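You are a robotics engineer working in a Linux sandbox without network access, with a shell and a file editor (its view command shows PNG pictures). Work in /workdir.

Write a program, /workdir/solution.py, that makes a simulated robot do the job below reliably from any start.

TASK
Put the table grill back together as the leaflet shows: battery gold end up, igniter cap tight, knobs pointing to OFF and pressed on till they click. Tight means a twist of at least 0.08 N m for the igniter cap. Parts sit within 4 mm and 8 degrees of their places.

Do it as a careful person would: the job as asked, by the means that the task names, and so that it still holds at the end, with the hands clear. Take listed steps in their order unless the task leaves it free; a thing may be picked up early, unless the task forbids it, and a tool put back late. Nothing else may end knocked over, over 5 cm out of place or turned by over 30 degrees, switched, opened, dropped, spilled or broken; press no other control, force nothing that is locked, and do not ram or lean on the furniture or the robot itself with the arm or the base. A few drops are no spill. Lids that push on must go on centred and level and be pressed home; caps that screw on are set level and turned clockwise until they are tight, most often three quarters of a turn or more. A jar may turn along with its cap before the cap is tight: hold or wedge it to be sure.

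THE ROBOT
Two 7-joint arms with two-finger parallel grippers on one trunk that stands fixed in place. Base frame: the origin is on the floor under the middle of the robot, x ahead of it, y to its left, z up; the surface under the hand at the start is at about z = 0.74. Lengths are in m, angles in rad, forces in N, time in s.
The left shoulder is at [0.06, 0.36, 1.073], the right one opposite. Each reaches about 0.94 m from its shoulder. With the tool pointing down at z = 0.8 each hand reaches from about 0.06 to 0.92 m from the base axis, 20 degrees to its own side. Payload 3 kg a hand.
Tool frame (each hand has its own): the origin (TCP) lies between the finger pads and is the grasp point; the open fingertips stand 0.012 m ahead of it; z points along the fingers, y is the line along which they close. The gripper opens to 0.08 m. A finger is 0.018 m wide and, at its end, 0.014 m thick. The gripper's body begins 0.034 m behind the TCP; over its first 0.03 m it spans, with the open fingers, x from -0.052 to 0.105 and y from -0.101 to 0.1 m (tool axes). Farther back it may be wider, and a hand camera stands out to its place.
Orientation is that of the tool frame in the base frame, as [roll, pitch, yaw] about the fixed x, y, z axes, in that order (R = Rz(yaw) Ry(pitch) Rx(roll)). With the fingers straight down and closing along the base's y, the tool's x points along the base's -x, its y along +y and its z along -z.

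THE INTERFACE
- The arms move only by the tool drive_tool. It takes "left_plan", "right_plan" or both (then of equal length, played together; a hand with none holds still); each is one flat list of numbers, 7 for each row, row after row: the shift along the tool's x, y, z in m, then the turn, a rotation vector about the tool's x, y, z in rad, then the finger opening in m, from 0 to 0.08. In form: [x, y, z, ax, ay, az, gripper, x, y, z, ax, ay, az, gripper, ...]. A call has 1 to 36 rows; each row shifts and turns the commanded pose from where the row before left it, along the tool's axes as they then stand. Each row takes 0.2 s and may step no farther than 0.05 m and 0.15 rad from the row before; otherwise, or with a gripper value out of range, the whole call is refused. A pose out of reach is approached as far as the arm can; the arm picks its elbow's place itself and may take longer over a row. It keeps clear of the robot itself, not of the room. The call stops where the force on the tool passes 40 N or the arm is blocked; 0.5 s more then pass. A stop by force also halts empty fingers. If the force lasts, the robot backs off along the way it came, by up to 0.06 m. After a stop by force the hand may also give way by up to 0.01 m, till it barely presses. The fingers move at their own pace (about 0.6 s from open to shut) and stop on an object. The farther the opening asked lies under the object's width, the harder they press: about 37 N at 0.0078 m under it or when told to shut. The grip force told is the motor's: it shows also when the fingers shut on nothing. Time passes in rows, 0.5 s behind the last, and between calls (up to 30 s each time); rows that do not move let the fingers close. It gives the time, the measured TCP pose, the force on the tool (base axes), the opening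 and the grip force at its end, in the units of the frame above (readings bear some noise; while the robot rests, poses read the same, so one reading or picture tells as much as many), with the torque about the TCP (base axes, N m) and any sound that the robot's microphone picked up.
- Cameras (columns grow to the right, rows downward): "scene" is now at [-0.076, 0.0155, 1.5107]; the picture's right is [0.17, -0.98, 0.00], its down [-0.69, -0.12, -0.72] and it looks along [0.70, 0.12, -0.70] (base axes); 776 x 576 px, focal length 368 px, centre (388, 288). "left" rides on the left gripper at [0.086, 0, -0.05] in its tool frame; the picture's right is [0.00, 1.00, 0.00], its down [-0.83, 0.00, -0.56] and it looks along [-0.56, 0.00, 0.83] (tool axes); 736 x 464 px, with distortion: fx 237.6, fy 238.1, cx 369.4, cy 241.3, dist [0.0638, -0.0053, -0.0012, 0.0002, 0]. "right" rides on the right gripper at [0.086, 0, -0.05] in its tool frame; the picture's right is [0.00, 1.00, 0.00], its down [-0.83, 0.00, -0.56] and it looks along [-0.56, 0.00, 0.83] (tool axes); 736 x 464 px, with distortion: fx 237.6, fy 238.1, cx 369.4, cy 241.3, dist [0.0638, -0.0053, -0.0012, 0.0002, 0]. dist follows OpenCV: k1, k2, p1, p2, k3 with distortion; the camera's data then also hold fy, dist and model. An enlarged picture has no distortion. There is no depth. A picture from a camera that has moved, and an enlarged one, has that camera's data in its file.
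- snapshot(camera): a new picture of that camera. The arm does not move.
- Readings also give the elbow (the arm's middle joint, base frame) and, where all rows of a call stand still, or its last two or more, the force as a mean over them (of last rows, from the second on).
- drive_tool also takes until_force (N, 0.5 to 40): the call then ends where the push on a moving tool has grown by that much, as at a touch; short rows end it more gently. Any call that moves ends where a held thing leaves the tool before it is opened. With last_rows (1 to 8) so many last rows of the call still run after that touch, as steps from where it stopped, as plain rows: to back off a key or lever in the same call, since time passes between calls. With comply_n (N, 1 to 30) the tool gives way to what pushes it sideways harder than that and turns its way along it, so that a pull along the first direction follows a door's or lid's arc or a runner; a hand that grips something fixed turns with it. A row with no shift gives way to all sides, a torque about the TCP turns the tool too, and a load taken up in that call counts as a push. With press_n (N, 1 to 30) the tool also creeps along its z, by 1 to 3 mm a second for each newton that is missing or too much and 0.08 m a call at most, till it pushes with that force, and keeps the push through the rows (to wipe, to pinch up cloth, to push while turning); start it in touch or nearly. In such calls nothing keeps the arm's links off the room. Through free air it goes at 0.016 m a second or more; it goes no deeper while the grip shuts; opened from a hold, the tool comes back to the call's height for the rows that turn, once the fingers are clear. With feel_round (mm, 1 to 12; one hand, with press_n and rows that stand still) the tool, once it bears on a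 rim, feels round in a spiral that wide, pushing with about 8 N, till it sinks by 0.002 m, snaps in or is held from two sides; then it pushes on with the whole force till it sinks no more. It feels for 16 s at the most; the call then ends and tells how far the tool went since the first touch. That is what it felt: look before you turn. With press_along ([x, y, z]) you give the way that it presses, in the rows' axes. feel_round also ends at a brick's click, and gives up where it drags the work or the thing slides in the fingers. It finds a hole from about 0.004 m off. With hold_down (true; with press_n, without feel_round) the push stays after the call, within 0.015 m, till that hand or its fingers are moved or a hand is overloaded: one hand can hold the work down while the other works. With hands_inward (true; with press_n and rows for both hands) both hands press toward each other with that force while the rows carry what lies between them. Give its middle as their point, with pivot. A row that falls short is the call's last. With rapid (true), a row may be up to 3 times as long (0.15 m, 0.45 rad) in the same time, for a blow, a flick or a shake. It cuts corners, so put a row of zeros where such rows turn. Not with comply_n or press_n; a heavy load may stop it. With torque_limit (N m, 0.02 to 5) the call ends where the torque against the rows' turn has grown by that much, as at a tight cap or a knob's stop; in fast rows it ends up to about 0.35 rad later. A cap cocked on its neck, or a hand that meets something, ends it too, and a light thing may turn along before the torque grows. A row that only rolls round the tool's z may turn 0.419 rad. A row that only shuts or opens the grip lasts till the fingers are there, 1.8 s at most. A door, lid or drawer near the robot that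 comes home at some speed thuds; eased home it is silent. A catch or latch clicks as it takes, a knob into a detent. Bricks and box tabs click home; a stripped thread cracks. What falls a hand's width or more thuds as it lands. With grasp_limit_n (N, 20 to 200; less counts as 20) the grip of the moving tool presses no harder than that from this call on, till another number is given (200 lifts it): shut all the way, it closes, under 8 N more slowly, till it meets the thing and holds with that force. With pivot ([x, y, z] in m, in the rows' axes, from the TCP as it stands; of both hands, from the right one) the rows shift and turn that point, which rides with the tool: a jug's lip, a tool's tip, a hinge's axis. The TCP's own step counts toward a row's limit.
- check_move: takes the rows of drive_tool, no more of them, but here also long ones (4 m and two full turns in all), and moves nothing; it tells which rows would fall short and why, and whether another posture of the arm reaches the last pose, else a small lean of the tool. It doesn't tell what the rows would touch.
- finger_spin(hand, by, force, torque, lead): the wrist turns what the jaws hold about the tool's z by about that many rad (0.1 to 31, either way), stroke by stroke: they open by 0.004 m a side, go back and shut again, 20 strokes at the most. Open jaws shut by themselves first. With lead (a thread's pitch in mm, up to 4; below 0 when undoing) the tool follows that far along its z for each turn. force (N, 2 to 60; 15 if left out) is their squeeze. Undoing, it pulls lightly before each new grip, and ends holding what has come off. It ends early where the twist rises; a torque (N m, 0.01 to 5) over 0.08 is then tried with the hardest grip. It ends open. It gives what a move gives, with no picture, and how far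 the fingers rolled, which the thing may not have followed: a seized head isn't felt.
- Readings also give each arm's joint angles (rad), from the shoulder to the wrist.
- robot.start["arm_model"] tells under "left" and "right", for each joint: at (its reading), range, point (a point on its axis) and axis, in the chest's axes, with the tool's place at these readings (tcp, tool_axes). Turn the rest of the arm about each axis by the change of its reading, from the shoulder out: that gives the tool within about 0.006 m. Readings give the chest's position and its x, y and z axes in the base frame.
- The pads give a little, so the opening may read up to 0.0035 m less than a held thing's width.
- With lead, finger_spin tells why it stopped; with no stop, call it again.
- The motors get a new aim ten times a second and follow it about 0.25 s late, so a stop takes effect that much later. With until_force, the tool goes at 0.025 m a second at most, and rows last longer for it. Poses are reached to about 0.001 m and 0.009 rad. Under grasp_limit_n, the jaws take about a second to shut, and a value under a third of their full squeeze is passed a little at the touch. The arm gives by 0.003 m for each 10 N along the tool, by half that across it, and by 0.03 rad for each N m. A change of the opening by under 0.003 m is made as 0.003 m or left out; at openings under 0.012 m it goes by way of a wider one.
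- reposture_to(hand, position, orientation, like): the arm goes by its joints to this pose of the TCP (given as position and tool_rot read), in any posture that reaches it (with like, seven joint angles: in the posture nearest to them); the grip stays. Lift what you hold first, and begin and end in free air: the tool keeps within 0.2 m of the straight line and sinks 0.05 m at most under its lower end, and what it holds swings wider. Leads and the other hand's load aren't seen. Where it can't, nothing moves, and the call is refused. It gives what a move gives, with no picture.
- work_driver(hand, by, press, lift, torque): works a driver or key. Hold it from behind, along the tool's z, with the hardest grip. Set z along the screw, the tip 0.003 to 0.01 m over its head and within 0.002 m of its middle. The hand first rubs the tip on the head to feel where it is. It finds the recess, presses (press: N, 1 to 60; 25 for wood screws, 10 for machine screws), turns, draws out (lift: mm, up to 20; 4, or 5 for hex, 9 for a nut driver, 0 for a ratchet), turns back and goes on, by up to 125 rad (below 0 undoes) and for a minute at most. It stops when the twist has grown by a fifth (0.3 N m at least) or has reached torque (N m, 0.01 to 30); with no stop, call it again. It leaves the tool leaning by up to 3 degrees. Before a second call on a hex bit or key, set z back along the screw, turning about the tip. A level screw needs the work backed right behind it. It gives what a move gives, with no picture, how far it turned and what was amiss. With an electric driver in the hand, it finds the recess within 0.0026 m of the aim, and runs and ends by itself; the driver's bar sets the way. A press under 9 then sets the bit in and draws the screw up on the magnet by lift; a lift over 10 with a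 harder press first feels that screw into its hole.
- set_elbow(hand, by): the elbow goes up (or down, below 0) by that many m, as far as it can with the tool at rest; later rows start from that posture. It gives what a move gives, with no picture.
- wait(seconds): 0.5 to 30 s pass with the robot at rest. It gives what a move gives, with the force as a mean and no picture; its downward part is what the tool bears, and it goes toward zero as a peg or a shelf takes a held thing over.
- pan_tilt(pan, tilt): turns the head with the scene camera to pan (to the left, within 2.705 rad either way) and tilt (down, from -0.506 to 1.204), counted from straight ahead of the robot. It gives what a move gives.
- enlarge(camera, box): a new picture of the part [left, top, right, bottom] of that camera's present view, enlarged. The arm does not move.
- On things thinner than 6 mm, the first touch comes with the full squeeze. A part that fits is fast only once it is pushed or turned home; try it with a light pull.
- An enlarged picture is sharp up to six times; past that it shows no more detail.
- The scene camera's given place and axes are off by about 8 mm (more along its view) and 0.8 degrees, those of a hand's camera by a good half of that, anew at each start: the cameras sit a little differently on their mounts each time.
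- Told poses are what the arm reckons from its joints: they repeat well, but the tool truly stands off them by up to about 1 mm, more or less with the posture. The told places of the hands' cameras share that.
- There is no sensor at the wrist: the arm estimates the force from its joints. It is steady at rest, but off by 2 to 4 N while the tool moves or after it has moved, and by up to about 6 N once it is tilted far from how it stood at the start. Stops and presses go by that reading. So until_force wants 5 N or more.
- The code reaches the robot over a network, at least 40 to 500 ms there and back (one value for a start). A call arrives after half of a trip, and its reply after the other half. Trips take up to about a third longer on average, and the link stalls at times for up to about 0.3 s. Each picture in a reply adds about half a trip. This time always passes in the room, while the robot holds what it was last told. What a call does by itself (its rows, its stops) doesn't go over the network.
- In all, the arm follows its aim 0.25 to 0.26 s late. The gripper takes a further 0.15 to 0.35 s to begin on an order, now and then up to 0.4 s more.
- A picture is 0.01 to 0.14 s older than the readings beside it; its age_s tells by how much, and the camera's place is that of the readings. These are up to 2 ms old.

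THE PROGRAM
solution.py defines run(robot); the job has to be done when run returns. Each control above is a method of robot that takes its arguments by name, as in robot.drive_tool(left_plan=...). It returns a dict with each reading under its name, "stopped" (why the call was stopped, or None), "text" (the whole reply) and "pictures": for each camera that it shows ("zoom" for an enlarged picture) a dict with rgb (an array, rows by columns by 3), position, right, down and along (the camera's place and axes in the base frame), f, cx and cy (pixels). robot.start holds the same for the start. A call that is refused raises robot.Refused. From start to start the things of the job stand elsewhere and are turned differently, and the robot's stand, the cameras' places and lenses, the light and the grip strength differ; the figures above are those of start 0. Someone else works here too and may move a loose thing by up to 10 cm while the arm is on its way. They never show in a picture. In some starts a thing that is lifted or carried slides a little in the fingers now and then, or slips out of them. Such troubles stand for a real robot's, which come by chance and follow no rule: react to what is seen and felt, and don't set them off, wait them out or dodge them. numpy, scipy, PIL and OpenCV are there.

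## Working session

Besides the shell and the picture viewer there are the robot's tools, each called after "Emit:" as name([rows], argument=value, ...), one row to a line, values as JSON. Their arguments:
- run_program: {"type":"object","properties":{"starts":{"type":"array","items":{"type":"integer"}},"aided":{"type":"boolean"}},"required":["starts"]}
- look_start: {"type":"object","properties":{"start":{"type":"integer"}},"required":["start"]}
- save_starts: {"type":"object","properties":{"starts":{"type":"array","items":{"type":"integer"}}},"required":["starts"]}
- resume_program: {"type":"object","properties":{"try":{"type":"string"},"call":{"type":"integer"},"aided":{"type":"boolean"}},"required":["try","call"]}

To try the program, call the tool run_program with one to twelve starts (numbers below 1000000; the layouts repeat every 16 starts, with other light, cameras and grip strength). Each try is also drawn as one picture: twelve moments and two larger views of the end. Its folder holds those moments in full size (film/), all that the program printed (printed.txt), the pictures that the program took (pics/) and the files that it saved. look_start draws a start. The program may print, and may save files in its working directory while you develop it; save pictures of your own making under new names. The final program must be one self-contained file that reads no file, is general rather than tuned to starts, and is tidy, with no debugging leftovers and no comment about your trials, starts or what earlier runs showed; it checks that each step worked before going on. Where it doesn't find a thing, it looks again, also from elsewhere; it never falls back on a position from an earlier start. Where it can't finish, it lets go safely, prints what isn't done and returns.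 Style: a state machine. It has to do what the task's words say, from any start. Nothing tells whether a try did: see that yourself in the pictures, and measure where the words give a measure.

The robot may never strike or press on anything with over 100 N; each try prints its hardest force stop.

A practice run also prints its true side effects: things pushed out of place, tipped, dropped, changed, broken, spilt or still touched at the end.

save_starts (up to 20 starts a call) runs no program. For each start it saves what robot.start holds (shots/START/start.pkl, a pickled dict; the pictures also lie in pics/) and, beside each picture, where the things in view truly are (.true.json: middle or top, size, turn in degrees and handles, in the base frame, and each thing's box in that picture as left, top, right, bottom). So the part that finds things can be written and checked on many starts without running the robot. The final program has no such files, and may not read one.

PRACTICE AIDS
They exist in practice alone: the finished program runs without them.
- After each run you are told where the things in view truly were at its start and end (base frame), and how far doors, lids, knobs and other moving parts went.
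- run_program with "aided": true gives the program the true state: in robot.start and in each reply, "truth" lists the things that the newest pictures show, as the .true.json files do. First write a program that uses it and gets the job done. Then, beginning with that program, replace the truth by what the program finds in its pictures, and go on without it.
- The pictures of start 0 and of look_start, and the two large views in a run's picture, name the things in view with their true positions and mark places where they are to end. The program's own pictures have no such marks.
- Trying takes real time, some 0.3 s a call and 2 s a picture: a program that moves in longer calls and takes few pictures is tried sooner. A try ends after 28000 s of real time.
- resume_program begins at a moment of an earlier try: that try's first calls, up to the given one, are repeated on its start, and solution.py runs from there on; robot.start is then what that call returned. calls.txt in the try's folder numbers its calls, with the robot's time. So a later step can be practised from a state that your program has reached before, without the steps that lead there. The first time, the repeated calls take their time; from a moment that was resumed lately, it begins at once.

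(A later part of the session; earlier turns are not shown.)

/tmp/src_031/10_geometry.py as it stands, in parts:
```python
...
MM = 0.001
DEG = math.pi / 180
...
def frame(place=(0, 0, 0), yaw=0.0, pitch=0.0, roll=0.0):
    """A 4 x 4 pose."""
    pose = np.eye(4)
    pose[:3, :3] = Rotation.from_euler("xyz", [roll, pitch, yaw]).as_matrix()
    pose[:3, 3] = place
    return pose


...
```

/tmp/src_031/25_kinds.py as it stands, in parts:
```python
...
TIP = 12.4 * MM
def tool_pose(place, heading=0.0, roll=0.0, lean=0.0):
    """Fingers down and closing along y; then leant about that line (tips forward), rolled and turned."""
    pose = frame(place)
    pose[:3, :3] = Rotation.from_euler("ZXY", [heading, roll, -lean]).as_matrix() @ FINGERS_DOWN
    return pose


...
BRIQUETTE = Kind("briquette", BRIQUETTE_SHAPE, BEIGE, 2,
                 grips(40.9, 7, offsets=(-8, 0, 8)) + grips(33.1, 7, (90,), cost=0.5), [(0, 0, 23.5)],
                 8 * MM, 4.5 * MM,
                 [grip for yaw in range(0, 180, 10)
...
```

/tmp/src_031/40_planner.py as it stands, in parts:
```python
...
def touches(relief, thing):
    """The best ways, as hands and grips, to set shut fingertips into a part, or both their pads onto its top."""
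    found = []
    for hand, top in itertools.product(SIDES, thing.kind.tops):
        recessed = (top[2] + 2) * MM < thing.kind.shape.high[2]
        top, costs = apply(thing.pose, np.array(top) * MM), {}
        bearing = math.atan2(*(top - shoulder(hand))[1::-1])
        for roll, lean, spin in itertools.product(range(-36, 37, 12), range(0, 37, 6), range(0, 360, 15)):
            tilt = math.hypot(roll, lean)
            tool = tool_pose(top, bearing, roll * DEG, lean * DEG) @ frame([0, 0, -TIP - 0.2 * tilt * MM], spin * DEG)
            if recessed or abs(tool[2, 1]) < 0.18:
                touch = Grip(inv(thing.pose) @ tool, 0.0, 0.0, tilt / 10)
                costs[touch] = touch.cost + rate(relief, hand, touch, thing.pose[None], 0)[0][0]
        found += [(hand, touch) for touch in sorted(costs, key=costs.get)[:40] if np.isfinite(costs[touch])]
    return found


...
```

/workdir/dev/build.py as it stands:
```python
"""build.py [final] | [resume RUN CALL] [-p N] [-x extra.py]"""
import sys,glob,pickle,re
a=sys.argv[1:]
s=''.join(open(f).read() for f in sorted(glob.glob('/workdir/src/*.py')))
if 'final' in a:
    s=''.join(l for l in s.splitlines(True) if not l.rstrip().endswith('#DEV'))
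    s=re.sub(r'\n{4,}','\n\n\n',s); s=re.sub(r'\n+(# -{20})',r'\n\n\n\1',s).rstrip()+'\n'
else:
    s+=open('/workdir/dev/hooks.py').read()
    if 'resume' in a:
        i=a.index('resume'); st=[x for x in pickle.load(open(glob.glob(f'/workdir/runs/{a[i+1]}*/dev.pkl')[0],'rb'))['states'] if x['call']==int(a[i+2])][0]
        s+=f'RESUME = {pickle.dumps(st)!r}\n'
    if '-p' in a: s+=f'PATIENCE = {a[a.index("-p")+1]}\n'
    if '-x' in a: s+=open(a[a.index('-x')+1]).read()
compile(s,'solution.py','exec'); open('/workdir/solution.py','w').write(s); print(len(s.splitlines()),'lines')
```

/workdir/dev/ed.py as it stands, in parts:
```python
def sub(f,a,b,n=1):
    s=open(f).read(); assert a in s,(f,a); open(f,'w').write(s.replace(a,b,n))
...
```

```bash
cd /workdir && grep -h -o "hardest at [0-9]* N" runs/*/log.txt | sort | uniq -c; python3 - <<'E'
exec(open('/workdir/dev/ed.py').read())
P='/workdir/src/40_planner.py'
sub(P,'''            tool = tool_pose(top, bearing, roll * DEG, lean * DEG) @ frame([0, 0, -TIP - 0.2 * tilt * MM], spin * DEG)
''','''            tips = tool_pose(top + [0, 0, 11 * MM * math.sin(tilt * DEG)], bearing, roll * DEG, lean * DEG)
            tool = tips @ frame([0, 0, -TIP], spin * DEG)
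''')
E
(python3 dev/t_sim.py 0 2 > /tmp/a.txt 2>&1 & python3 dev/t_sim.py 1 2 > /tmp/b.txt 2>&1; wait); cat /tmp/a.txt /tmp/b.txt | sort -n; sed -n 851,925p runs/031_start70/log.txt | sed -E 's/ +/ /g; s/(\| )?\w+ joints allow a turn about the tool.s z of: \[[^]]*\]//; s/the commanded pose.*//' | cut -c1-170
```

```text
    671 hardest at 40 N
     65 hardest at 48 N
0 25 bri:18 cup:13 bri:17 bri:18 gra~:16 cap:15 30s
1 26 bri:15 cup:13 bri:15 bri:18 bri:17 gra~:29 cap:15 35s
2 26 bri:23 bri:21 bri~:21 bri:12 bri:13 gra:20 gra~:20 37s
3 26 bri:15 cup:14 bri:16 bri:16 bri:17 bri:17 gra~:19 33s
4 25 bri:22(far53) bri:19 bri:19 bri:20 bri:13 gra~:19 32s
5 25 bri:22 bri:17 bri:14 bri:13 gra~:11 gra~:19 40s
6 24 bri:19 bri:19 bri:23 gra:22 gra~:20 31s
7 23 bri:17 bri:19 bri:25 [gra c3.5] gra~:10 35s
8 26 bri:13 bri:21 bri:18 bri:19 bri:18 bri:11 gra~:21 36s
9 25 cup:8 bri:18 bri:15 bri:15 bri~:16 gra~:11 35s
10 26 bri:12 cup:18 bri:16 bri:18 gra:21 rake [gra c3.3] cap:15 37s
11 19 cup:24 bri:13 bri:13 bri:15 gra~:10 STUCK grate 31s
12 31 bri:15 cup:15 bri:12 bri:13 bri:19 bri:25 bri:12 bri~:26 bri:15 gra~:26 cap:14 kno:15 41s
13 27 bri:9 cup:12 bri:10 bri:12 bri:12 bri:11 gra:21 gra~:17 31s
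14 30 cup:16 bri:14 bri:12 bri:14 gra:11(far50) rake bri:14 gra~:7 kno:20 rake cap:15 50s
15 24 bri:18 bri:22 bri:15 bri:13 gra~:10 33s
 MOVE grate l w5 l35 r0 x-27 (0.759,0.285 h-60 c0.0)->(0.798,-0.114 h0 c0.9) up0 cpu 0
APPROACH after call 429
 c430 t936 l 9 z=96.0 w=16.8 F [-0.9 1.8 0.2] e1.22 j3=0.8 
 err [ 0.2 0.5 -0.4] [-7. -2. -1.]
 fit207 pic105 grate s=0.87 mm [ 0.2 -0.2 -0.7] deg [ 0. 0. -0.1]
 fit208 pic105 battery s=0.00 mm [0. 0. 0.] deg [0. 0. 0.]
 fit209 pic105 battery holder s=0.00 mm [0. 0. 0.] deg [ 0. 0. -0.]
 fit210 pic105 knob s=0.00 mm [0. 0. 0.] deg [ 0. 0. -0.]
 fit211 pic105 igniter cap s=0.00 mm [0. 0. 0.] deg [0. 0. 0.]
GRASP after call 432
 c433 t941 l 11 {'until_force': 8} z=50.3 w=16.8 F [ 0.1 2.1 -0.1] e1.19 j3=0.7 
 err [ 0.1 -0.4 -0.3] [ 1. -3. -1.]
 c434 t944 l 10 {'until_force': 8} z=30.7 w=16.8 F [0.2 2.3 0.5] e1.18 j3=0.7 
 err [-0.7 0. 0.1] [ 3. -2. -1.]
 c435 t945 l 1 {'grasp_limit_n': 200} z=30.7 w=6.0 F [-0.2 1.1 0.1] e1.18 j3=0.7 
 c436 t947 l 5 z=70.4 w=6.0 F [-0.1 1.1 -4.1] e1.20 j3=0.7 
 err [-0.3 1.4 -0.3] [-4. 3. 4.]
CARRY after call 436
 c437 t953 l 25 z=154.5 w=6.0 F [-1.1 2.8 -2.9] e1.12 j3=0.0 
 err [-0.7 -0.8 0.1] [-7. -4. 1.]
 fit212 pic106 grate s=0.81 mm [-1.2 0.4 -1.2] deg [ 0.4 -0.4 0.2]
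AIM after call 439
 fit213 pic107 grill s=0.80 mm [-0.7 -0.1 -0.3] deg [0. 0. 0.]
PUT_IN after call 441
 c442 t958 l 5 {'until_force': 8} z=136.8 w=6.0 F [-0.9 2.3 -1.7] e1.11 j3=0.0 
 err [ 0.2 -0. 1. ] [ 5. -4. -5.]
 c443 t961 l 10 {'until_force': 8} z=120.3 w=6.0 F [-1.2 1.9 3.1] e1.10 j3=-0.0 
 err [-0.9 -0.4 2. ] [ 14. -13. 3.]
 c444 t963 l 1 z=120.8 w=13.0 F [-0.9 2.9 -0.1] e1.10 j3=-0.0 
 c445 t965 l 5 z=182.5 w=13.0 F [-1.2 2.6 0.6] e1.14 j3=0.0 
 err [ 0.6 1.2 -3.3] [-20. 18. -2.]
CHECK_SEAT after call 445
 fit214 pic108 grill s=0.81 mm [-0.8 0. 0.9] deg [0. 0. 0.]
 fit215 pic108 grate s=0.43 mm [-0.9 -0.6 0.3] deg [-0.2 -0.3 -0.1]
 fit216 pic108 grate s=0.66 mm [-1.8 -0.5 5.2] deg [ 1.5 -0.2 0.8]
 fit217 pic108 grate s=0.83 mm [-0.4 -0.1 3.5] deg [3.6 0. 0.8]
 HOME ['aside 0.4 proud 7.0 turned 3.7'] drift [0.3 1.4 1.1]
CHANGE_VIEW after call 447
 c448 t974 l 29 z=379.8 w=13.0 F [0.3 1.5 0.4] e1.37 j3=-0.3 
 err [-1.2 -0.6 0.9] [ 2. -3. 2.]
 c449 t981 r 29 z=209.5 w=46.6 F [0.7 0.2 0.2] e1.21 j3=0.6 
 err [ 0.9 -0.9 0.5] [-3. -3. -2.]
CHECK_SEAT after call 449
 fit218 pic109 grill s=0.79 mm [ 1.1 -0.1 0.4] deg [ 0. 0. -0.]
 fit219 pic108+109 grate s=0.39 mm [-0.2 -0. 0.4] deg [0.2 0.2 0.5]
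 fit220 pic108+109 grate s=0.81 mm [-0.1 0. 3.4] deg [ 3.6 -0.1 0.9]
 fit221 pic108+109 grate s=0.79 mm [-0.2 -0. 3.4] deg [ 3.8 -0.1 0.9]
 HOME ['aside 0.1 proud 7.0 turned 3.7'] drift [-1.1 0.1 -0.4]
CHANGE_VIEW after call 451
 c452 t990 r 22 z=209.5 w=46.6 F [-0.6 1.3 1.5] e1.20 j3=0.4 
 err [0.7 0. 0.2] [2. 5. 1.]
CHECK_SEAT after call 452
 fit222 pic110 grill s=0.68 mm [-0.9 -1.4 -0.5] deg [ 0. 0. -0.]
 fit223 pic108+109+110 grate s=0.40 mm [-0.5 -0.3 0.4] deg [ 0.6 -0.2 0. ]
 fit224 pic108+109+110 grate s=0.62 mm [0.2 0.3 4.1] deg [2.1 0.2 1.2]
 fit225 pic108+109+110 grate s=0.80 mm [-0.3 -0. 3.3] deg [3.9 0.1 0.9]
 HOME ['aside 0.2 proud 7.1 turned 4.0'] drift [-0.2 1.5 0.1]
CHOOSE after call 454
 MOVE grate r w5 l10 r0 x-13 (0.813,-0.115 h1 c0.1)->(0.812,-0.114 h0 c0.1) up0 cpu 0
APPROACH after call 454
 c455 t998 r 16 z=185.0 w=17.6 F [-0.4 0.8 1.7] e1.23 j3=0.0 
 err [-0.4 0.4 0.6] [ 0. -5. 2.]
 fit226 pic111 grate s=0.79 mm [ 0. 1.1 -0.4] deg [0.6 0.3 0.1]
GRASP after call 457
 c458 t1002 r 11 {'until_force': 8} z=137.0 w=17.6 F [0. 0.3 1.6] e1.20 j3=0.0 
 err [-0.1 -0.2 -1.5] [-0. -3. 0.]
 c459 t1005 r 10 {'until_force': 8} z=119.4 w=17.6 F [-0.5 0.5 0.1] e1.19 j3=0.0 
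 err [-0.5 -0.5 0.9] [1. 5. 0.]
 c460 t1006 r 1 {'grasp_limit_n': 200} z=119.7 w=5.8 F [-0.4 1. 0.3] e1.19 j3=0.0 
 c461 t1008 r 5 z=159.2 w=5.8 F [-0.4 -0.3 -1.7] e1.21 j3=0.0 
 err [ 0.4 -0.1 -0.5] [-2. 1. 2.]
CARRY after call 461
 c462 t1010 r 5 z=155.2 w=5.8 F [ 0.9 0.3 -1. ] e1.21 j3=-0.0 
 err [-0.1 0.3 0.8] [-2. -3. 2.]
 fit227 pic112 grate s=0.76 mm [ 0.7 -0.1 0.5] deg [-0.3 -0.4 -0.4]
```

```bash
cd /workdir && python3 - <<'E'
exec(open('/workdir/dev/ed.py').read())
P='/workdir/src/25_kinds.py'
sub(P,'''cost=0.5), [(0, 0, 23.5)],
                 8 * MM, 4.5 * MM,''','''cost=0.5),
                 [(0, y, 23.5) for y in (0, 4, -4)], 8 * MM, 4.5 * MM,''')
E
(python3 dev/t_sim.py 12 16 > /tmp/a.txt 2>&1 & python3 dev/t_sim.py 14 16 > /tmp/b.txt 2>&1; wait); cat /tmp/a.txt /tmp/b.txt | sort -n; grep -l "hardest at 48" runs/*/log.txt; grep -h MOVE runs/031_start78/log.txt | cut -c1-110 | sed -n 14,30p
```

```text
12 31 bri:15 cup:15 bri:12 bri:13 bri:19 bri:25 bri:12 bri~:23 bri:15 gra~:26 cap:14 kno:15 43s
14 28 cup:16 bri:14 bri:12 bri:14 bri~:23 gra~:7 kno:20 rake cap:15 50s
runs/015_start36/log.txt
  MOVE briquette l w45 l-25 r0 x1 (0.763,0.064 h-99 c1.4)->(0.699,-0.023 h-170 c0.0) up0 RELAY cpu 2
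  MOVE briquette l w41 l-5 r0 x0 (0.704,-0.023 h-79 c0.2)->(0.790,0.167 h-173 c0.6) up2  cpu 1
  MOVE briquette r w0 l45 r-3 x-6 (0.830,0.028 h76 c1.1)->(0.794,-0.035 h76 c2.3) up0 RELAY cpu 2
  MOVE briquette r w0 l26 r-8 x-5 (0.825,0.033 h68 c1.1)->(0.633,-0.037 h68 c1.1) up0 RELAY cpu 2
  MOVE briquette l w41 l-0 r0 x0 (0.655,-0.032 h-31 c0.0)->(0.738,0.274 h7 c0.6) up2  cpu 1
  MOVE grate l w0 l-0 r0 x0 (0.610,0.411 h-55 c0.0)->(0.582,0.490 h-55 c0.5) up0 RELAY cpu 8
  MOVE knob r w11 l5 r0 x-0 (0.754,-0.057 h-2 c0.1)->(0.746,-0.123 h60 c0.0) up0 RELAY cpu 4
  MOVE grate l w5 l-35 r0 x27 (0.618,0.432 h9 c0.4)->(0.835,0.073 h-150 c2.5) up0 RAKE cpu 4
  MOVE briquette r w50 l35 r0 x-2 (0.832,0.033 h51 c1.9)->(0.716,-0.005 h80 c0.0) up0 RELAY cpu 1
  MOVE briquette l w41 l-15 r0 x1 (0.717,0.003 h-101 c0.6)->(0.775,0.278 h-173 c0.6) up2  cpu 0
  MOVE grate l w5 l-0 r0 x0 (0.592,0.429 h8 c0.0)->(0.776,0.116 h7 c0.1) up0  cpu 1
  MOVE grate l w5 l-10 r0 x-1 (0.869,0.397 h-158 c1.0)->(0.752,0.325 h7 c0.0) up0  cpu 0
  MOVE battery r w14 l15 r0 x-1 (0.776,-0.215 h60 c0.0)->(0.640,0.205 h52 c0.4) up2  cpu 0
  MOVE igniter cap r w31 l-0 r0 x0 (0.667,-0.267 h60 c0.0)->(0.716,-0.023 h45 c0.0) up0 RELAY cpu 1
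  MOVE igniter cap l w31 l-0 r0 x0 (0.716,-0.023 h-45 c0.1)->(0.641,0.206 h-23 c0.4) up0  cpu 0
  MOVE knob r w11 l5 r0 x-0 (0.748,-0.123 h61 c0.0)->(0.649,0.130 h7 c0.1) up0  cpu 0
  MOVE knob l w11 l-10 r0 x-1 (0.661,-0.159 h-139 c1.0)->(0.631,0.282 h-173 c0.1) up0  cpu 0
```

```bash
cd /workdir && python3 dev/build.py
```

```text
2204 lines
```

Emit:
run_program(starts=[85,86,87,88,89,90,91,92,93,94,95,110], aided=false)

```text
start 85: the program ran to its end; ended at 1243 s after 572 calls; force stops 0; side effects: none; picture: runs/032_start85/film.png
truly, at the start (base frame, m): table grill middle [0.713, 0.092, 0.788], turned -92.0 degrees; grease cup middle [0.837, -0.268, 0.751], turned -84.0 degrees; burner tube middle [0.684, 0.41, 0.75], turned -79.0 degrees; briquette tray middle [0.913, 0.429, 0.746], turned -97.0 degrees; cooking grate middle [0.667, 0.305, 0.757], turned -98.0 degrees; ceramic briquette middle [0.633, -0.063, 0.752], turned -93.0 degrees; ceramic briquette middle [0.696, -0.068, 0.752], turned -83.0 degrees; ceramic briquette middle [0.751, -0.098, 0.752], turned -97.0 degrees; ceramic briquette middle [0.827, -0.073, 0.752], turned -63.0 degrees; burner tube middle [0.739, 0.483, 0.75], turned -100.0 degrees; briquette tray middle [0.793, 0.564, 0.746], turned -106.0 degrees; cooking grate middle [0.887, 0.315, 0.757], turned -97.0 degrees; ceramic briquette middle [0.613, -0.172, 0.752], turned -71.0 degrees; ceramic briquette middle [0.686, -0.149, 0.752], turned -104.0 degrees; ceramic briquette middle [0.745, -0.166, 0.752], turned -91.0 degrees; ceramic briquette middle [0.827, -0.173, 0.752], turned -103.0 degrees
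truly, at the end (base frame, m): table grill middle [0.713, 0.092, 0.788], turned -92.0 degrees; grease cup middle [0.751, 0.09, 0.779], turned -92.0 degrees; burner tube middle [0.749, 0.035, 0.781], turned -92.0 degrees; briquette tray middle [0.753, 0.148, 0.801], turned -92.0 degrees; cooking grate middle [0.75, 0.033, 0.845], turned -92.0 degrees; ceramic briquette middle [0.728, 0.035, 0.811], turned -93.0 degrees; ceramic briquette middle [0.733, 0.147, 0.811], turned -92.0 degrees; ceramic briquette middle [0.694, 0.15, 0.811], turned 89.0 degrees; ceramic briquette middle [0.771, 0.148, 0.811], turned 88.0 degrees; burner tube middle [0.754, 0.148, 0.781], turned -92.0 degrees; briquette tray middle [0.748, 0.034, 0.801], turned -92.0 degrees; cooking grate middle [0.752, 0.147, 0.845], turned 88.0 degrees; ceramic briquette middle [0.81, 0.146, 0.811], turned 90.0 degrees; ceramic briquette middle [0.807, 0.032, 0.811], turned -92.0 degrees; ceramic briquette middle [0.691, 0.036, 0.811], turned 88.0 degrees; ceramic briquette middle [0.767, 0.033, 0.811], turned -92.0 degrees
The grate is not in its seat yet.
The grill is put together.

start 86: the program ran to its end; ended at 1301 s after 572 calls; force stops 0; side effects: none; picture: runs/032_start86/film.png
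truly, at the start (base frame, m): table grill middle [0.787, -0.01, 0.788], turned -90.0 degrees; grease cup middle [0.867, -0.298, 0.751], turned -77.0 degrees; burner tube middle [0.709, 0.356, 0.75], turned -94.0 degrees; briquette tray middle [0.907, 0.348, 0.746], turned -90.0 degrees; cooking grate middle [0.701, 0.213, 0.757], turned -96.0 degrees; ceramic briquette middle [0.659, -0.174, 0.752], turned -95.0 degrees; ceramic briquette middle [0.618, -0.088, 0.752], turned -85.0 degrees; ceramic briquette middle [0.779, -0.175, 0.752], turned -80.0 degrees; ceramic briquette middle [0.897, -0.191, 0.752], turned -56.0 degrees; burner tube middle [0.719, 0.408, 0.75], turned -89.0 degrees; briquette tray middle [0.803, 0.475, 0.746], turned -104.0 degrees; cooking grate middle [0.911, 0.233, 0.757], turned -92.0 degrees; ceramic briquette middle [0.609, -0.258, 0.752], turned -84.0 degrees; ceramic briquette middle [0.676, -0.238, 0.752], turned -98.0 degrees; ceramic briquette middle [0.835, -0.196, 0.752], turned -90.0 degrees; ceramic briquette middle [0.761, -0.254, 0.752], turned -102.0 degrees
truly, at the end (base frame, m): table grill middle [0.787, -0.01, 0.788], turned -90.0 degrees; grease cup middle [0.825, -0.01, 0.779], turned -90.0 degrees; burner tube middle [0.825, 0.047, 0.781], turned -90.0 degrees; briquette tray middle [0.824, -0.067, 0.801], turned -90.0 degrees; cooking grate middle [0.825, 0.047, 0.845], turned 90.0 degrees; ceramic briquette middle [0.844, 0.046, 0.811], turned -90.0 degrees; ceramic briquette middle [0.882, 0.045, 0.811], turned -90.0 degrees; ceramic briquette middle [0.765, 0.047, 0.811], turned 90.0 degrees; ceramic briquette middle [0.765, -0.066, 0.811], turned -90.0 degrees; burner tube middle [0.823, -0.066, 0.781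], turned -90.0 degrees; briquette tray middle [0.824, 0.047, 0.801], turned -90.0 degrees; cooking grate middle [0.825, -0.067, 0.845], turned -90.0 degrees; ceramic briquette middle [0.883, -0.067, 0.811], turned 90.0 degrees; ceramic briquette middle [0.843, -0.068, 0.811], turned -90.0 degrees; ceramic briquette middle [0.804, -0.067, 0.811], turned 90.0 degrees; ceramic briquette middle [0.804, 0.046, 0.811], turned -90.0 degrees
grasp: the briquette has not come along
grasp: the briquette has not come along
grasp: the grate has not come along
The grill is put together.

start 87: the program ran to its end; ended at 1285 s after 560 calls; force stops 0; side effects: none; picture: runs/032_start87/film.png
truly, at the start (base frame, m): table grill middle [0.709, 0.08, 0.788], turned -86.0 degrees; grease cup middle [0.805, -0.287, 0.751], turned -99.0 degrees; burner tube middle [0.672, 0.411, 0.75], turned -85.0 degrees; briquette tray middle [0.855, 0.411, 0.746], turned -91.0 degrees; cooking grate middle [0.656, 0.302, 0.757], turned -94.0 degrees; ceramic briquette middle [0.617, -0.102, 0.752], turned -77.0 degrees; ceramic briquette middle [0.675, -0.117, 0.752], turned -85.0 degrees; ceramic briquette middle [0.758, -0.091, 0.752], turned -97.0 degrees; ceramic briquette middle [0.849, -0.127, 0.752], turned -102.0 degrees; burner tube middle [0.685, 0.505, 0.75], turned -61.0 degrees; briquette tray middle [0.912, 0.517, 0.746], turned -97.0 degrees; cooking grate middle [0.856, 0.299, 0.757], turned -93.0 degrees; ceramic briquette middle [0.605, -0.164, 0.752], turned -80.0 degrees; ceramic briquette middle [0.682, -0.198, 0.752], turned -73.0 degrees; ceramic briquette middle [0.757, -0.157, 0.752], turned -86.0 degrees; ceramic briquette middle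 [0.846, -0.208, 0.752], turned -76.0 degrees
truly, at the end (base frame, m): table grill middle [0.709, 0.08, 0.788], turned -86.0 degrees; grease cup middle [0.746, 0.082, 0.779], turned -86.0 degrees; burner tube middle [0.744, 0.139, 0.781], turned -86.0 degrees; briquette tray middle [0.743, 0.138, 0.801], turned -86.0 degrees; cooking grate middle [0.752, 0.025, 0.845], turned -86.0 degrees; ceramic briquette middle [0.723, 0.137, 0.811], turned -86.0 degrees; ceramic briquette middle [0.731, 0.025, 0.811], turned 93.0 degrees; ceramic briquette middle [0.684, 0.134, 0.811], turned 94.0 degrees; ceramic briquette middle [0.761, 0.139, 0.811], turned -86.0 degrees; burner tube middle [0.75, 0.026, 0.781], turned -86.0 degrees; briquette tray middle [0.751, 0.026, 0.801], turned -86.0 degrees; cooking grate middle [0.742, 0.138, 0.845], turned 94.0 degrees; ceramic briquette middle [0.799, 0.143, 0.811], turned -86.0 degrees; ceramic briquette middle [0.77, 0.027, 0.811], turned -86.0 degrees; ceramic briquette middle [0.694, 0.022, 0.811], turned 94.0 degrees; ceramic briquette middle [0.809, 0.029, 0.811], turned -84.0 degrees
The knob is not in its seat yet.
The grill is put together.

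start 88: the program ran to its end; ended at 1375 s after 566 calls; force stops 1, the hardest at 40 N; side effects: none; picture: runs/032_start88/film.png
truly, at the start (base frame, m): table grill middle [0.726, 0.081, 0.788], turned -88.0 degrees; grease cup middle [0.834, -0.205, 0.751], turned -95.0 degrees; burner tube middle [0.638, 0.438, 0.75], turned -92.0 degrees; briquette tray middle [0.856, 0.452, 0.746], turned -97.0 degrees; cooking grate middle [0.636, 0.332, 0.757], turned -89.0 degrees; ceramic briquette middle [0.602, -0.097, 0.752], turned -95.0 degrees; ceramic briquette middle [0.683, -0.085, 0.752], turned -76.0 degrees; ceramic briquette middle [0.768, -0.074, 0.752], turned -93.0 degrees; ceramic briquette middle [0.853, -0.076, 0.752], turned -105.0 degrees; burner tube middle [0.671, 0.511, 0.75], turned -99.0 degrees; briquette tray middle [0.862, 0.567, 0.746], turned -104.0 degrees; cooking grate middle [0.85, 0.33, 0.757], turned -99.0 degrees; ceramic briquette middle [0.596, -0.158, 0.752], turned -101.0 degrees; ceramic briquette middle [0.655, -0.165, 0.752], turned -72.0 degrees; ceramic briquette middle [0.757, -0.141, 0.752], turned -78.0 degrees; ceramic briquette middle [0.835, -0.141, 0.752], turned -79.0 degrees
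truly, at the end (base frame, m): table grill middle [0.726, 0.081, 0.788], turned -88.0 degrees; grease cup middle [0.763, 0.083, 0.779], turned -88.0 degrees; burner tube middle [0.762, 0.139, 0.781], turned -88.0 degrees; briquette tray middle [0.766, 0.025, 0.801], turned -88.0 degrees; cooking grate middle [0.766, 0.025, 0.845], turned -88.0 degrees; ceramic briquette middle [0.703, 0.137, 0.811], turned -88.0 degrees; ceramic briquette middle [0.746, 0.025, 0.811], turned -88.0 degrees; ceramic briquette middle [0.742, 0.137, 0.811], turned 92.0 degrees; ceramic briquette middle [0.779, 0.14, 0.811], turned -88.0 degrees; burner tube middle [0.765, 0.026, 0.781], turned -88.0 degrees; briquette tray middle [0.76, 0.138, 0.801], turned -88.0 degrees; cooking grate middle [0.76, 0.138, 0.845], turned 92.0 degrees; ceramic briquette middle [0.817, 0.14, 0.811], turned 92.0 degrees; ceramic briquette middle [0.824, 0.027, 0.811], turned -88.0 degrees; ceramic briquette middle [0.707, 0.023, 0.811], turned 93.0 degrees; ceramic briquette middle [0.785, 0.026, 0.811], turned -88.0 degrees
The grill is put together.

start 89: the program ran to its end; ended at 1244 s after 562 calls; force stops 0; side effects: none; picture: runs/032_start89/film.png
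truly, at the start (base frame, m): table grill middle [0.705, 0.201, 0.788], turned -87.0 degrees; grease cup middle [0.849, -0.147, 0.751], turned -93.0 degrees; burner tube middle [0.612, 0.508, 0.75], turned -79.0 degrees; briquette tray middle [0.794, 0.528, 0.746], turned -84.0 degrees; cooking grate middle [0.636, 0.413, 0.757], turned -83.0 degrees; ceramic briquette middle [0.622, 0.026, 0.752], turned -101.0 degrees; ceramic briquette middle [0.682, 0.011, 0.752], turned -75.0 degrees; ceramic briquette middle [0.763, 0.008, 0.752], turned -107.0 degrees; ceramic briquette middle [0.854, 0.026, 0.752], turned -111.0 degrees; burner tube middle [0.616, 0.559, 0.75], turned -85.0 degrees; briquette tray middle [0.706, 0.65, 0.746], turned -106.0 degrees; cooking grate middle [0.828, 0.42, 0.757], turned -82.0 degrees; ceramic briquette middle [0.621, -0.043, 0.752], turned -93.0 degrees; ceramic briquette middle [0.707, -0.08, 0.752], turned -79.0 degrees; ceramic briquette middle [0.763, -0.056, 0.752], turned -78.0 degrees; ceramic briquette middle [0.862, -0.053, 0.752], turned -94.0 degrees
truly, at the end (base frame, m): table grill middle [0.706, 0.201, 0.788], turned -87.0 degrees; grease cup middle [0.743, 0.203, 0.779], turned 93.0 degrees; burner tube middle [0.74, 0.261, 0.781], turned -87.0 degrees; briquette tray middle [0.74, 0.261, 0.801], turned -87.0 degrees; cooking grate middle [0.741, 0.261, 0.845], turned 94.0 degrees; ceramic briquette middle [0.72, 0.26, 0.811], turned -86.0 degrees; ceramic briquette middle [0.766, 0.148, 0.811], turned -87.0 degrees; ceramic briquette middle [0.796, 0.264, 0.811], turned -86.0 degrees; ceramic briquette middle [0.758, 0.261, 0.811], turned -86.0 degrees; burner tube middle [0.747, 0.147, 0.781], turned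 -86.0 degrees; briquette tray middle [0.747, 0.147, 0.801], turned -87.0 degrees; cooking grate middle [0.747, 0.147, 0.845], turned -87.0 degrees; ceramic briquette middle [0.689, 0.144, 0.811], turned 93.0 degrees; ceramic briquette middle [0.806, 0.15, 0.811], turned -87.0 degrees; ceramic briquette middle [0.682, 0.257, 0.811], turned 93.0 degrees; ceramic briquette middle [0.727, 0.145, 0.811], turned -86.0 degrees
approach: the knob is no longer where it was
The grill is put together.

start 90: the program ran to its end; ended at 1469 s after 611 calls; force stops 0; side effects: none; picture: runs/032_start90/film.png
truly, at the start (base frame, m): table grill middle [0.74, 0.19, 0.788], turned -89.0 degrees; grease cup middle [0.821, -0.154, 0.751], turned -98.0 degrees; burner tube middle [0.58, 0.506, 0.75], turned -89.0 degrees; briquette tray middle [0.791, 0.555, 0.746], turned -86.0 degrees; cooking grate middle [0.625, 0.388, 0.757], turned -83.0 degrees; ceramic briquette middle [0.587, 0.011, 0.752], turned -107.0 degrees; ceramic briquette middle [0.662, -0.007, 0.752], turned -55.0 degrees; ceramic briquette middle [0.753, 0.01, 0.752], turned -103.0 degrees; ceramic briquette middle [0.866, 0.025, 0.752], turned -77.0 degrees; burner tube middle [0.577, 0.578, 0.75], turned -76.0 degrees; briquette tray middle [0.668, 0.689, 0.746], turned -104.0 degrees; cooking grate middle [0.838, 0.435, 0.757], turned -71.0 degrees; ceramic briquette middle [0.603, -0.073, 0.752], turned -95.0 degrees; ceramic briquette middle [0.66, -0.079, 0.752], turned -90.0 degrees; ceramic briquette middle [0.751, -0.077, 0.752], turned -76.0 degrees; ceramic briquette middle [0.817, -0.065, 0.752], turned -74.0 degrees
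truly, at the end (base frame, m): table grill middle [0.739, 0.19, 0.788], turned -89.0 degrees; grease cup middle [0.777, 0.191, 0.779], turned -88.0 degrees; burner tube middle [0.776, 0.248, 0.781], turned -89.0 degrees; briquette tray middle [0.777, 0.248, 0.801], turned 91.0 degrees; cooking grate middle [0.779, 0.134, 0.845], turned -88.0 degrees; ceramic briquette middle [0.798, 0.136, 0.811], turned -89.0 degrees; ceramic briquette middle [0.835, 0.249, 0.811], turned -88.0 degrees; ceramic briquette middle [0.758, 0.248, 0.811], turned 91.0 degrees; ceramic briquette middle [0.795, 0.249, 0.811], turned -89.0 degrees; burner tube middle [0.778, 0.135, 0.781], turned -89.0 degrees; briquette tray middle [0.778, 0.135, 0.801], turned -88.0 degrees; cooking grate middle [0.775, 0.248, 0.845], turned 92.0 degrees; ceramic briquette middle [0.835, 0.137, 0.811], turned -88.0 degrees; ceramic briquette middle [0.719, 0.133, 0.811], turned -88.0 degrees; ceramic briquette middle [0.719, 0.246, 0.811], turned 92.0 degrees; ceramic briquette middle [0.758, 0.134, 0.811], turned -88.0 degrees
approach: the briquette is no longer where it was
The grill is put together.

start 91: the program ran to its end; ended at 1596 s after 632 calls; force stops 0; side effects: none; picture: runs/032_start91/film.png
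truly, at the start (base frame, m): table grill middle [0.75, 0.093, 0.788], turned -89.0 degrees; grease cup middle [0.772, -0.293, 0.751], turned -81.0 degrees; burner tube middle [0.688, 0.396, 0.75], turned -93.0 degrees; briquette tray middle [0.867, 0.413, 0.746], turned -91.0 degrees; cooking grate middle [0.672, 0.304, 0.757], turned -87.0 degrees; ceramic briquette middle [0.624, -0.072, 0.752], turned -80.0 degrees; ceramic briquette middle [0.681, -0.087, 0.752], turned -84.0 degrees; ceramic briquette middle [0.749, -0.083, 0.752], turned -104.0 degrees; ceramic briquette middle [0.844, -0.137, 0.752], turned -79.0 degrees; burner tube middle [0.68, 0.458, 0.75], turned -102.0 degrees; briquette tray middle [0.91, 0.515, 0.746], turned -117.0 degrees; cooking grate middle [0.894, 0.297, 0.757], turned -87.0 degrees; ceramic briquette middle [0.589, -0.138, 0.752], turned -56.0 degrees; ceramic briquette middle [0.657, -0.155, 0.752], turned -88.0 degrees; ceramic briquette middle [0.745, -0.154, 0.752], turned -121.0 degrees; ceramic briquette middle [0.835, -0.201, 0.752], turned -104.0 degrees
truly, at the end (base frame, m): table grill middle [0.75, 0.093, 0.788], turned -89.0 degrees; grease cup middle [0.788, 0.094, 0.779], turned -90.0 degrees; burner tube middle [0.786, 0.151, 0.781], turned -89.0 degrees; briquette tray middle [0.788, 0.037, 0.801], turned -89.0 degrees; cooking grate middle [0.79, 0.036, 0.845], turned -90.0 degrees; ceramic briquette middle [0.844, 0.151, 0.811], turned -89.0 degrees; ceramic briquette middle [0.73, 0.036, 0.811], turned 90.0 degrees; ceramic briquette middle [0.729, 0.15, 0.811], turned 91.0 degrees; ceramic briquette middle [0.768, 0.15, 0.811], turned -90.0 degrees; burner tube middle [0.789, 0.037, 0.781], turned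 -89.0 degrees; briquette tray middle [0.787, 0.15, 0.801], turned -89.0 degrees; cooking grate middle [0.789, 0.15, 0.845], turned 91.0 degrees; ceramic briquette middle [0.847, 0.039, 0.811], turned -89.0 degrees; ceramic briquette middle [0.807, 0.038, 0.811], turned -89.0 degrees; ceramic briquette middle [0.768, 0.036, 0.811], turned 91.0 degrees; ceramic briquette middle [0.807, 0.151, 0.811], turned -88.0 degrees
carry: the grease cup has not arrived
The grease cup is not in its seat yet.
aim: the tray cannot be put in as it is held now
The grill is put together.

start 92: the program ran to its end; ended at 1511 s after 661 calls; force stops 0; side effects: none; picture: runs/032_start92/film.png
truly, at the start (base frame, m): table grill middle [0.759, 0.132, 0.788], turned -102.0 degrees; grease cup middle [0.886, -0.22, 0.751], turned -87.0 degrees; burner tube middle [0.673, 0.441, 0.75], turned -88.0 degrees; briquette tray middle [0.848, 0.481, 0.746], turned -92.0 degrees; cooking grate middle [0.636, 0.343, 0.757], turned -88.0 degrees; ceramic briquette middle [0.632, -0.069, 0.752], turned -96.0 degrees; ceramic briquette middle [0.691, -0.055, 0.752], turned -82.0 degrees; ceramic briquette middle [0.761, -0.054, 0.752], turned -73.0 degrees; ceramic briquette middle [0.825, -0.059, 0.752], turned -71.0 degrees; burner tube middle [0.633, 0.484, 0.75], turned -82.0 degrees; briquette tray middle [0.767, 0.612, 0.746], turned -79.0 degrees; cooking grate middle [0.823, 0.359, 0.757], turned -80.0 degrees; ceramic briquette middle [0.622, -0.138, 0.752], turned -86.0 degrees; ceramic briquette middle [0.702, -0.133, 0.752], turned -51.0 degrees; ceramic briquette middle [0.76, -0.113, 0.752], turned -88.0 degrees; ceramic briquette middle [0.904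, -0.085, 0.752], turned -115.0 degrees
truly, at the end (base frame, m): table grill middle [0.759, 0.132, 0.788], turned -102.0 degrees; grease cup middle [0.795, 0.123, 0.779], turned -102.0 degrees; burner tube middle [0.807, 0.18, 0.781], turned -102.0 degrees; briquette tray middle [0.808, 0.18, 0.801], turned -102.0 degrees; cooking grate middle [0.784, 0.068, 0.845], turned -102.0 degrees; ceramic briquette middle [0.863, 0.167, 0.811], turned -101.0 degrees; ceramic briquette middle [0.727, 0.081, 0.811], turned 78.0 degrees; ceramic briquette middle [0.764, 0.073, 0.811], turned -102.0 degrees; ceramic briquette middle [0.753, 0.192, 0.811], turned 78.0 degrees; burner tube middle [0.784, 0.069, 0.781], turned -102.0 degrees; briquette tray middle [0.784, 0.069, 0.801], turned -102.0 degrees; cooking grate middle [0.808, 0.179, 0.845], turned 78.0 degrees; ceramic briquette middle [0.841, 0.056, 0.811], turned -101.0 degrees; ceramic briquette middle [0.801, 0.065, 0.811], turned 78.0 degrees; ceramic briquette middle [0.826, 0.177, 0.811], turned -102.0 degrees; ceramic briquette middle [0.788, 0.184, 0.811], turned 79.0 degrees
approach: the burner is no longer where it was
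The grill is put together.

start 93: the program ran to its end; ended at 1275 s after 569 calls; force stops 0; side effects: none; picture: runs/032_start93/film.png
truly, at the start (base frame, m): table grill middle [0.784, 0.116, 0.788], turned -72.0 degrees; grease cup middle [0.937, -0.235, 0.751], turned -107.0 degrees; burner tube middle [0.658, 0.438, 0.75], turned -77.0 degrees; briquette tray middle [0.849, 0.468, 0.746], turned -86.0 degrees; cooking grate middle [0.668, 0.328, 0.757], turned -85.0 degrees; ceramic briquette middle [0.638, -0.074, 0.752], turned -80.0 degrees; ceramic briquette middle [0.709, -0.09, 0.752], turned -91.0 degrees; ceramic briquette middle [0.795, -0.077, 0.752], turned -82.0 degrees; ceramic briquette middle [0.894, -0.076, 0.752], turned -58.0 degrees; burner tube middle [0.674, 0.493, 0.75], turned -86.0 degrees; briquette tray middle [0.837, 0.584, 0.746], turned -108.0 degrees; cooking grate middle [0.851, 0.35, 0.757], turned -95.0 degrees; ceramic briquette middle [0.633, -0.158, 0.752], turned -85.0 degrees; ceramic briquette middle [0.729, -0.149, 0.752], turned -87.0 degrees; ceramic briquette middle [0.802, -0.146, 0.752], turned -78.0 degrees; ceramic briquette middle [0.886, -0.163, 0.752], turned -70.0 degrees
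truly, at the end (base frame, m): table grill middle [0.784, 0.116, 0.788], turned -72.0 degrees; grease cup middle [0.819, 0.127, 0.779], turned -72.0 degrees; burner tube middle [0.801, 0.182, 0.781], turned -72.0 degrees; briquette tray middle [0.802, 0.181, 0.801], turned 108.0 degrees; cooking grate middle [0.837, 0.073, 0.845], turned -72.0 degrees; ceramic briquette middle [0.892, 0.093, 0.811], turned -71.0 degrees; ceramic briquette middle [0.858, 0.2, 0.811], turned -72.0 degrees; ceramic briquette middle [0.747, 0.164, 0.811], turned 108.0 degrees; ceramic briquette middle [0.783, 0.175, 0.811], turned 108.0 degrees; burner tube middle [0.837, 0.073, 0.781], turned -72.0 degrees; briquette tray middle [0.836, 0.074, 0.801], turned -72.0 degrees; cooking grate middle [0.802, 0.182, 0.845], turned 108.0 degrees; ceramic briquette middle [0.856, 0.08, 0.811], turned -72.0 degrees; ceramic briquette middle [0.819, 0.186, 0.811], turned -72.0 degrees; ceramic briquette middle [0.782, 0.056, 0.811], turned -72.0 degrees; ceramic briquette middle [0.818, 0.068, 0.811], turned -72.0 degrees
The grill is put together.

start 94: the program ran to its end; ended at 1539 s after 661 calls; force stops 0; side effects: none; picture: runs/032_start94/film.png
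truly, at the start (base frame, m): table grill middle [0.726, 0.216, 0.788], turned -84.0 degrees; grease cup middle [0.821, -0.128, 0.751], turned -89.0 degrees; burner tube middle [0.63, 0.493, 0.75], turned -81.0 degrees; briquette tray middle [0.809, 0.565, 0.746], turned -89.0 degrees; cooking grate middle [0.613, 0.397, 0.757], turned -82.0 degrees; ceramic briquette middle [0.628, 0.044, 0.752], turned -124.0 degrees; ceramic briquette middle [0.698, 0.021, 0.752], turned -68.0 degrees; ceramic briquette middle [0.762, 0.065, 0.752], turned -79.0 degrees; ceramic briquette middle [0.888, 0.07, 0.752], turned -96.0 degrees; burner tube middle [0.599, 0.543, 0.75], turned -87.0 degrees; briquette tray middle [0.734, 0.68, 0.746], turned -90.0 degrees; cooking grate middle [0.853, 0.442, 0.757], turned -68.0 degrees; ceramic briquette middle [0.626, -0.075, 0.752], turned -85.0 degrees; ceramic briquette middle [0.69, -0.041, 0.752], turned -85.0 degrees; ceramic briquette middle [0.835, 0.043, 0.752], turned -85.0 degrees; ceramic briquette middle [0.865, -0.049, 0.752], turned -60.0 degrees
truly, at the end (base frame, m): table grill middle [0.726, 0.216, 0.788], turned -84.0 degrees; grease cup middle [0.764, 0.22, 0.779], turned -84.0 degrees; burner tube middle [0.758, 0.277, 0.781], turned -84.0 degrees; briquette tray middle [0.77, 0.163, 0.801], turned 96.0 degrees; cooking grate middle [0.757, 0.275, 0.845], turned 96.0 degrees; ceramic briquette middle [0.75, 0.161, 0.811], turned -84.0 degrees; ceramic briquette middle [0.813, 0.282, 0.811], turned 96.0 degrees; ceramic briquette middle [0.789, 0.165, 0.811], turned 97.0 degrees; ceramic briquette middle [0.775, 0.278, 0.811], turned -84.0 degrees; burner tube middle [0.77, 0.164, 0.781], turned -84.0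 degrees; briquette tray middle [0.757, 0.276, 0.801], turned -84.0 degrees; cooking grate middle [0.771, 0.163, 0.845], turned -84.0 degrees; ceramic briquette middle [0.826, 0.17, 0.811], turned -83.0 degrees; ceramic briquette middle [0.698, 0.27, 0.811], turned -84.0 degrees; ceramic briquette middle [0.737, 0.273, 0.811], turned -85.0 degrees; ceramic briquette middle [0.712, 0.157, 0.811], turned -84.0 degrees
The grill is put together.

start 95: the program ran to its end; ended at 1156 s after 533 calls; force stops 0; side effects: none; picture: runs/032_start95/film.png
truly, at the start (base frame, m): table grill middle [0.709, 0.092, 0.788], turned -89.0 degrees; grease cup middle [0.807, -0.272, 0.751], turned -84.0 degrees; burner tube middle [0.701, 0.417, 0.75], turned -109.0 degrees; briquette tray middle [0.88, 0.418, 0.746], turned -85.0 degrees; cooking grate middle [0.675, 0.308, 0.757], turned -86.0 degrees; ceramic briquette middle [0.595, -0.099, 0.752], turned -92.0 degrees; ceramic briquette middle [0.679, -0.078, 0.752], turned -70.0 degrees; ceramic briquette middle [0.751, -0.092, 0.752], turned -106.0 degrees; ceramic briquette middle [0.873, -0.085, 0.752], turned -57.0 degrees; burner tube middle [0.685, 0.487, 0.75], turned -85.0 degrees; briquette tray middle [0.824, 0.565, 0.746], turned -104.0 degrees; cooking grate middle [0.87, 0.29, 0.757], turned -87.0 degrees; ceramic briquette middle [0.623, -0.162, 0.752], turned -93.0 degrees; ceramic briquette middle [0.687, -0.168, 0.752], turned -83.0 degrees; ceramic briquette middle [0.752, -0.175, 0.752], turned -116.0 degrees; ceramic briquette middle [0.819, -0.152, 0.752], turned -113.0 degrees
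truly, at the end (base frame, m): table grill middle [0.709, 0.092, 0.788], turned -89.0 degrees; grease cup middle [0.747, 0.093, 0.779], turned -89.0 degrees; burner tube middle [0.748, 0.035, 0.781], turned -89.0 degrees; briquette tray middle [0.746, 0.149, 0.801], turned -89.0 degrees; cooking grate middle [0.746, 0.149, 0.845], turned 91.0 degrees; ceramic briquette middle [0.689, 0.148, 0.811], turned -89.0 degrees; ceramic briquette middle [0.727, 0.149, 0.811], turned 91.0 degrees; ceramic briquette middle [0.728, 0.035, 0.811], turned -89.0 degrees; ceramic briquette middle [0.765, 0.149, 0.811], turned 91.0 degrees; burner tube middle [0.746, 0.148, 0.781], turned -89.0 degrees; briquette tray middle [0.748, 0.036, 0.801], turned -89.0 degrees; cooking grate middle [0.748, 0.035, 0.845], turned -89.0 degrees; ceramic briquette middle [0.803, 0.151, 0.811], turned 92.0 degrees; ceramic briquette middle [0.806, 0.037, 0.811], turned 91.0 degrees; ceramic briquette middle [0.766, 0.036, 0.811], turned -89.0 degrees; ceramic briquette middle [0.691, 0.034, 0.811], turned 91.0 degrees
The grill is put together.

start 110: the program ran to its end; ended at 1544 s after 677 calls; force stops 1, the hardest at 40 N; side effects: none; picture: runs/032_start110/film.png
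truly, at the start (base frame, m): table grill middle [0.727, 0.216, 0.788], turned -84.0 degrees; grease cup middle [0.821, -0.128, 0.751], turned -89.0 degrees; burner tube middle [0.63, 0.493, 0.75], turned -81.0 degrees; briquette tray middle [0.809, 0.565, 0.746], turned -89.0 degrees; cooking grate middle [0.613, 0.397, 0.757], turned -82.0 degrees; ceramic briquette middle [0.628, 0.044, 0.752], turned -124.0 degrees; ceramic briquette middle [0.698, 0.021, 0.752], turned -68.0 degrees; ceramic briquette middle [0.762, 0.065, 0.752], turned -79.0 degrees; ceramic briquette middle [0.888, 0.07, 0.752], turned -96.0 degrees; burner tube middle [0.599, 0.543, 0.75], turned -87.0 degrees; briquette tray middle [0.734, 0.68, 0.746], turned -90.0 degrees; cooking grate middle [0.853, 0.442, 0.757], turned -68.0 degrees; ceramic briquette middle [0.626, -0.075, 0.752], turned -85.0 degrees; ceramic briquette middle [0.69, -0.041, 0.752], turned -85.0 degrees; ceramic briquette middle [0.835, 0.043, 0.752], turned -85.0 degrees; ceramic briquette middle [0.865, -0.049, 0.752], turned -60.0 degrees
truly, at the end (base frame, m): table grill middle [0.726, 0.216, 0.788], turned -84.0 degrees; grease cup middle [0.764, 0.219, 0.779], turned -84.0 degrees; burner tube middle [0.758, 0.277, 0.781], turned -83.0 degrees; briquette tray middle [0.77, 0.164, 0.801], turned -84.0 degrees; cooking grate middle [0.759, 0.277, 0.845], turned 97.0 degrees; ceramic briquette middle [0.75, 0.162, 0.811], turned -84.0 degrees; ceramic briquette middle [0.814, 0.282, 0.811], turned -84.0 degrees; ceramic briquette middle [0.789, 0.166, 0.811], turned 97.0 degrees; ceramic briquette middle [0.776, 0.278, 0.811], turned 96.0 degrees; burner tube middle [0.77, 0.163, 0.781], turned -84.0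 degrees; briquette tray middle [0.757, 0.276, 0.801], turned -84.0 degrees; cooking grate middle [0.771, 0.163, 0.845], turned -84.0 degrees; ceramic briquette middle [0.829, 0.171, 0.811], turned -83.0 degrees; ceramic briquette middle [0.699, 0.269, 0.811], turned 98.0 degrees; ceramic briquette middle [0.738, 0.274, 0.811], turned -84.0 degrees; ceramic briquette middle [0.712, 0.158, 0.811], turned -84.0 degrees
grasp: the briquette is not between the fingers
The grill is put together.
```

```bash
cd /workdir && ls && ls -d tries/03* 2>/dev/null | head -50; ls dev; wc -l src/*.py
```

```text
data
dev
pics
runs
shots
solution.py
src
start0
build.py
e1.py
e2.py
e3.py
e4.py
e5.py
e6.py
ed.py
end.py
endf.py
explib.py
grill.json
he0.npy
hl.npy
hooks.py
hr.npy
lg.py
lib.py
m_grill.py
m_knob.py
m_new.py
m_pad.py
m_parts.py
m_right.py
meas.py
mont.py
rl.py
sf.py
shapefit.py
t3.py
t_cal.py
t_col.py
t_cup.py
t_err.py
t_find.py
t_geo.py
t_hard.py
t_no.py
t_plan.py
t_post.py
t_re.py
t_sim.py
t_stat.py
t_sur.py
t_truth.py
t_tum.py
x_chaos.py
x_roll.py
x_stop.py
x_until.py
   230 src/10_geometry.py
   104 src/20_shapes.py
   161 src/25_kinds.py
   208 src/30_vision.py
   200 src/35_finder.py
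   448 src/40_planner.py
   160 src/50_robot.py
   603 src/60_job.py
  2114 total
```

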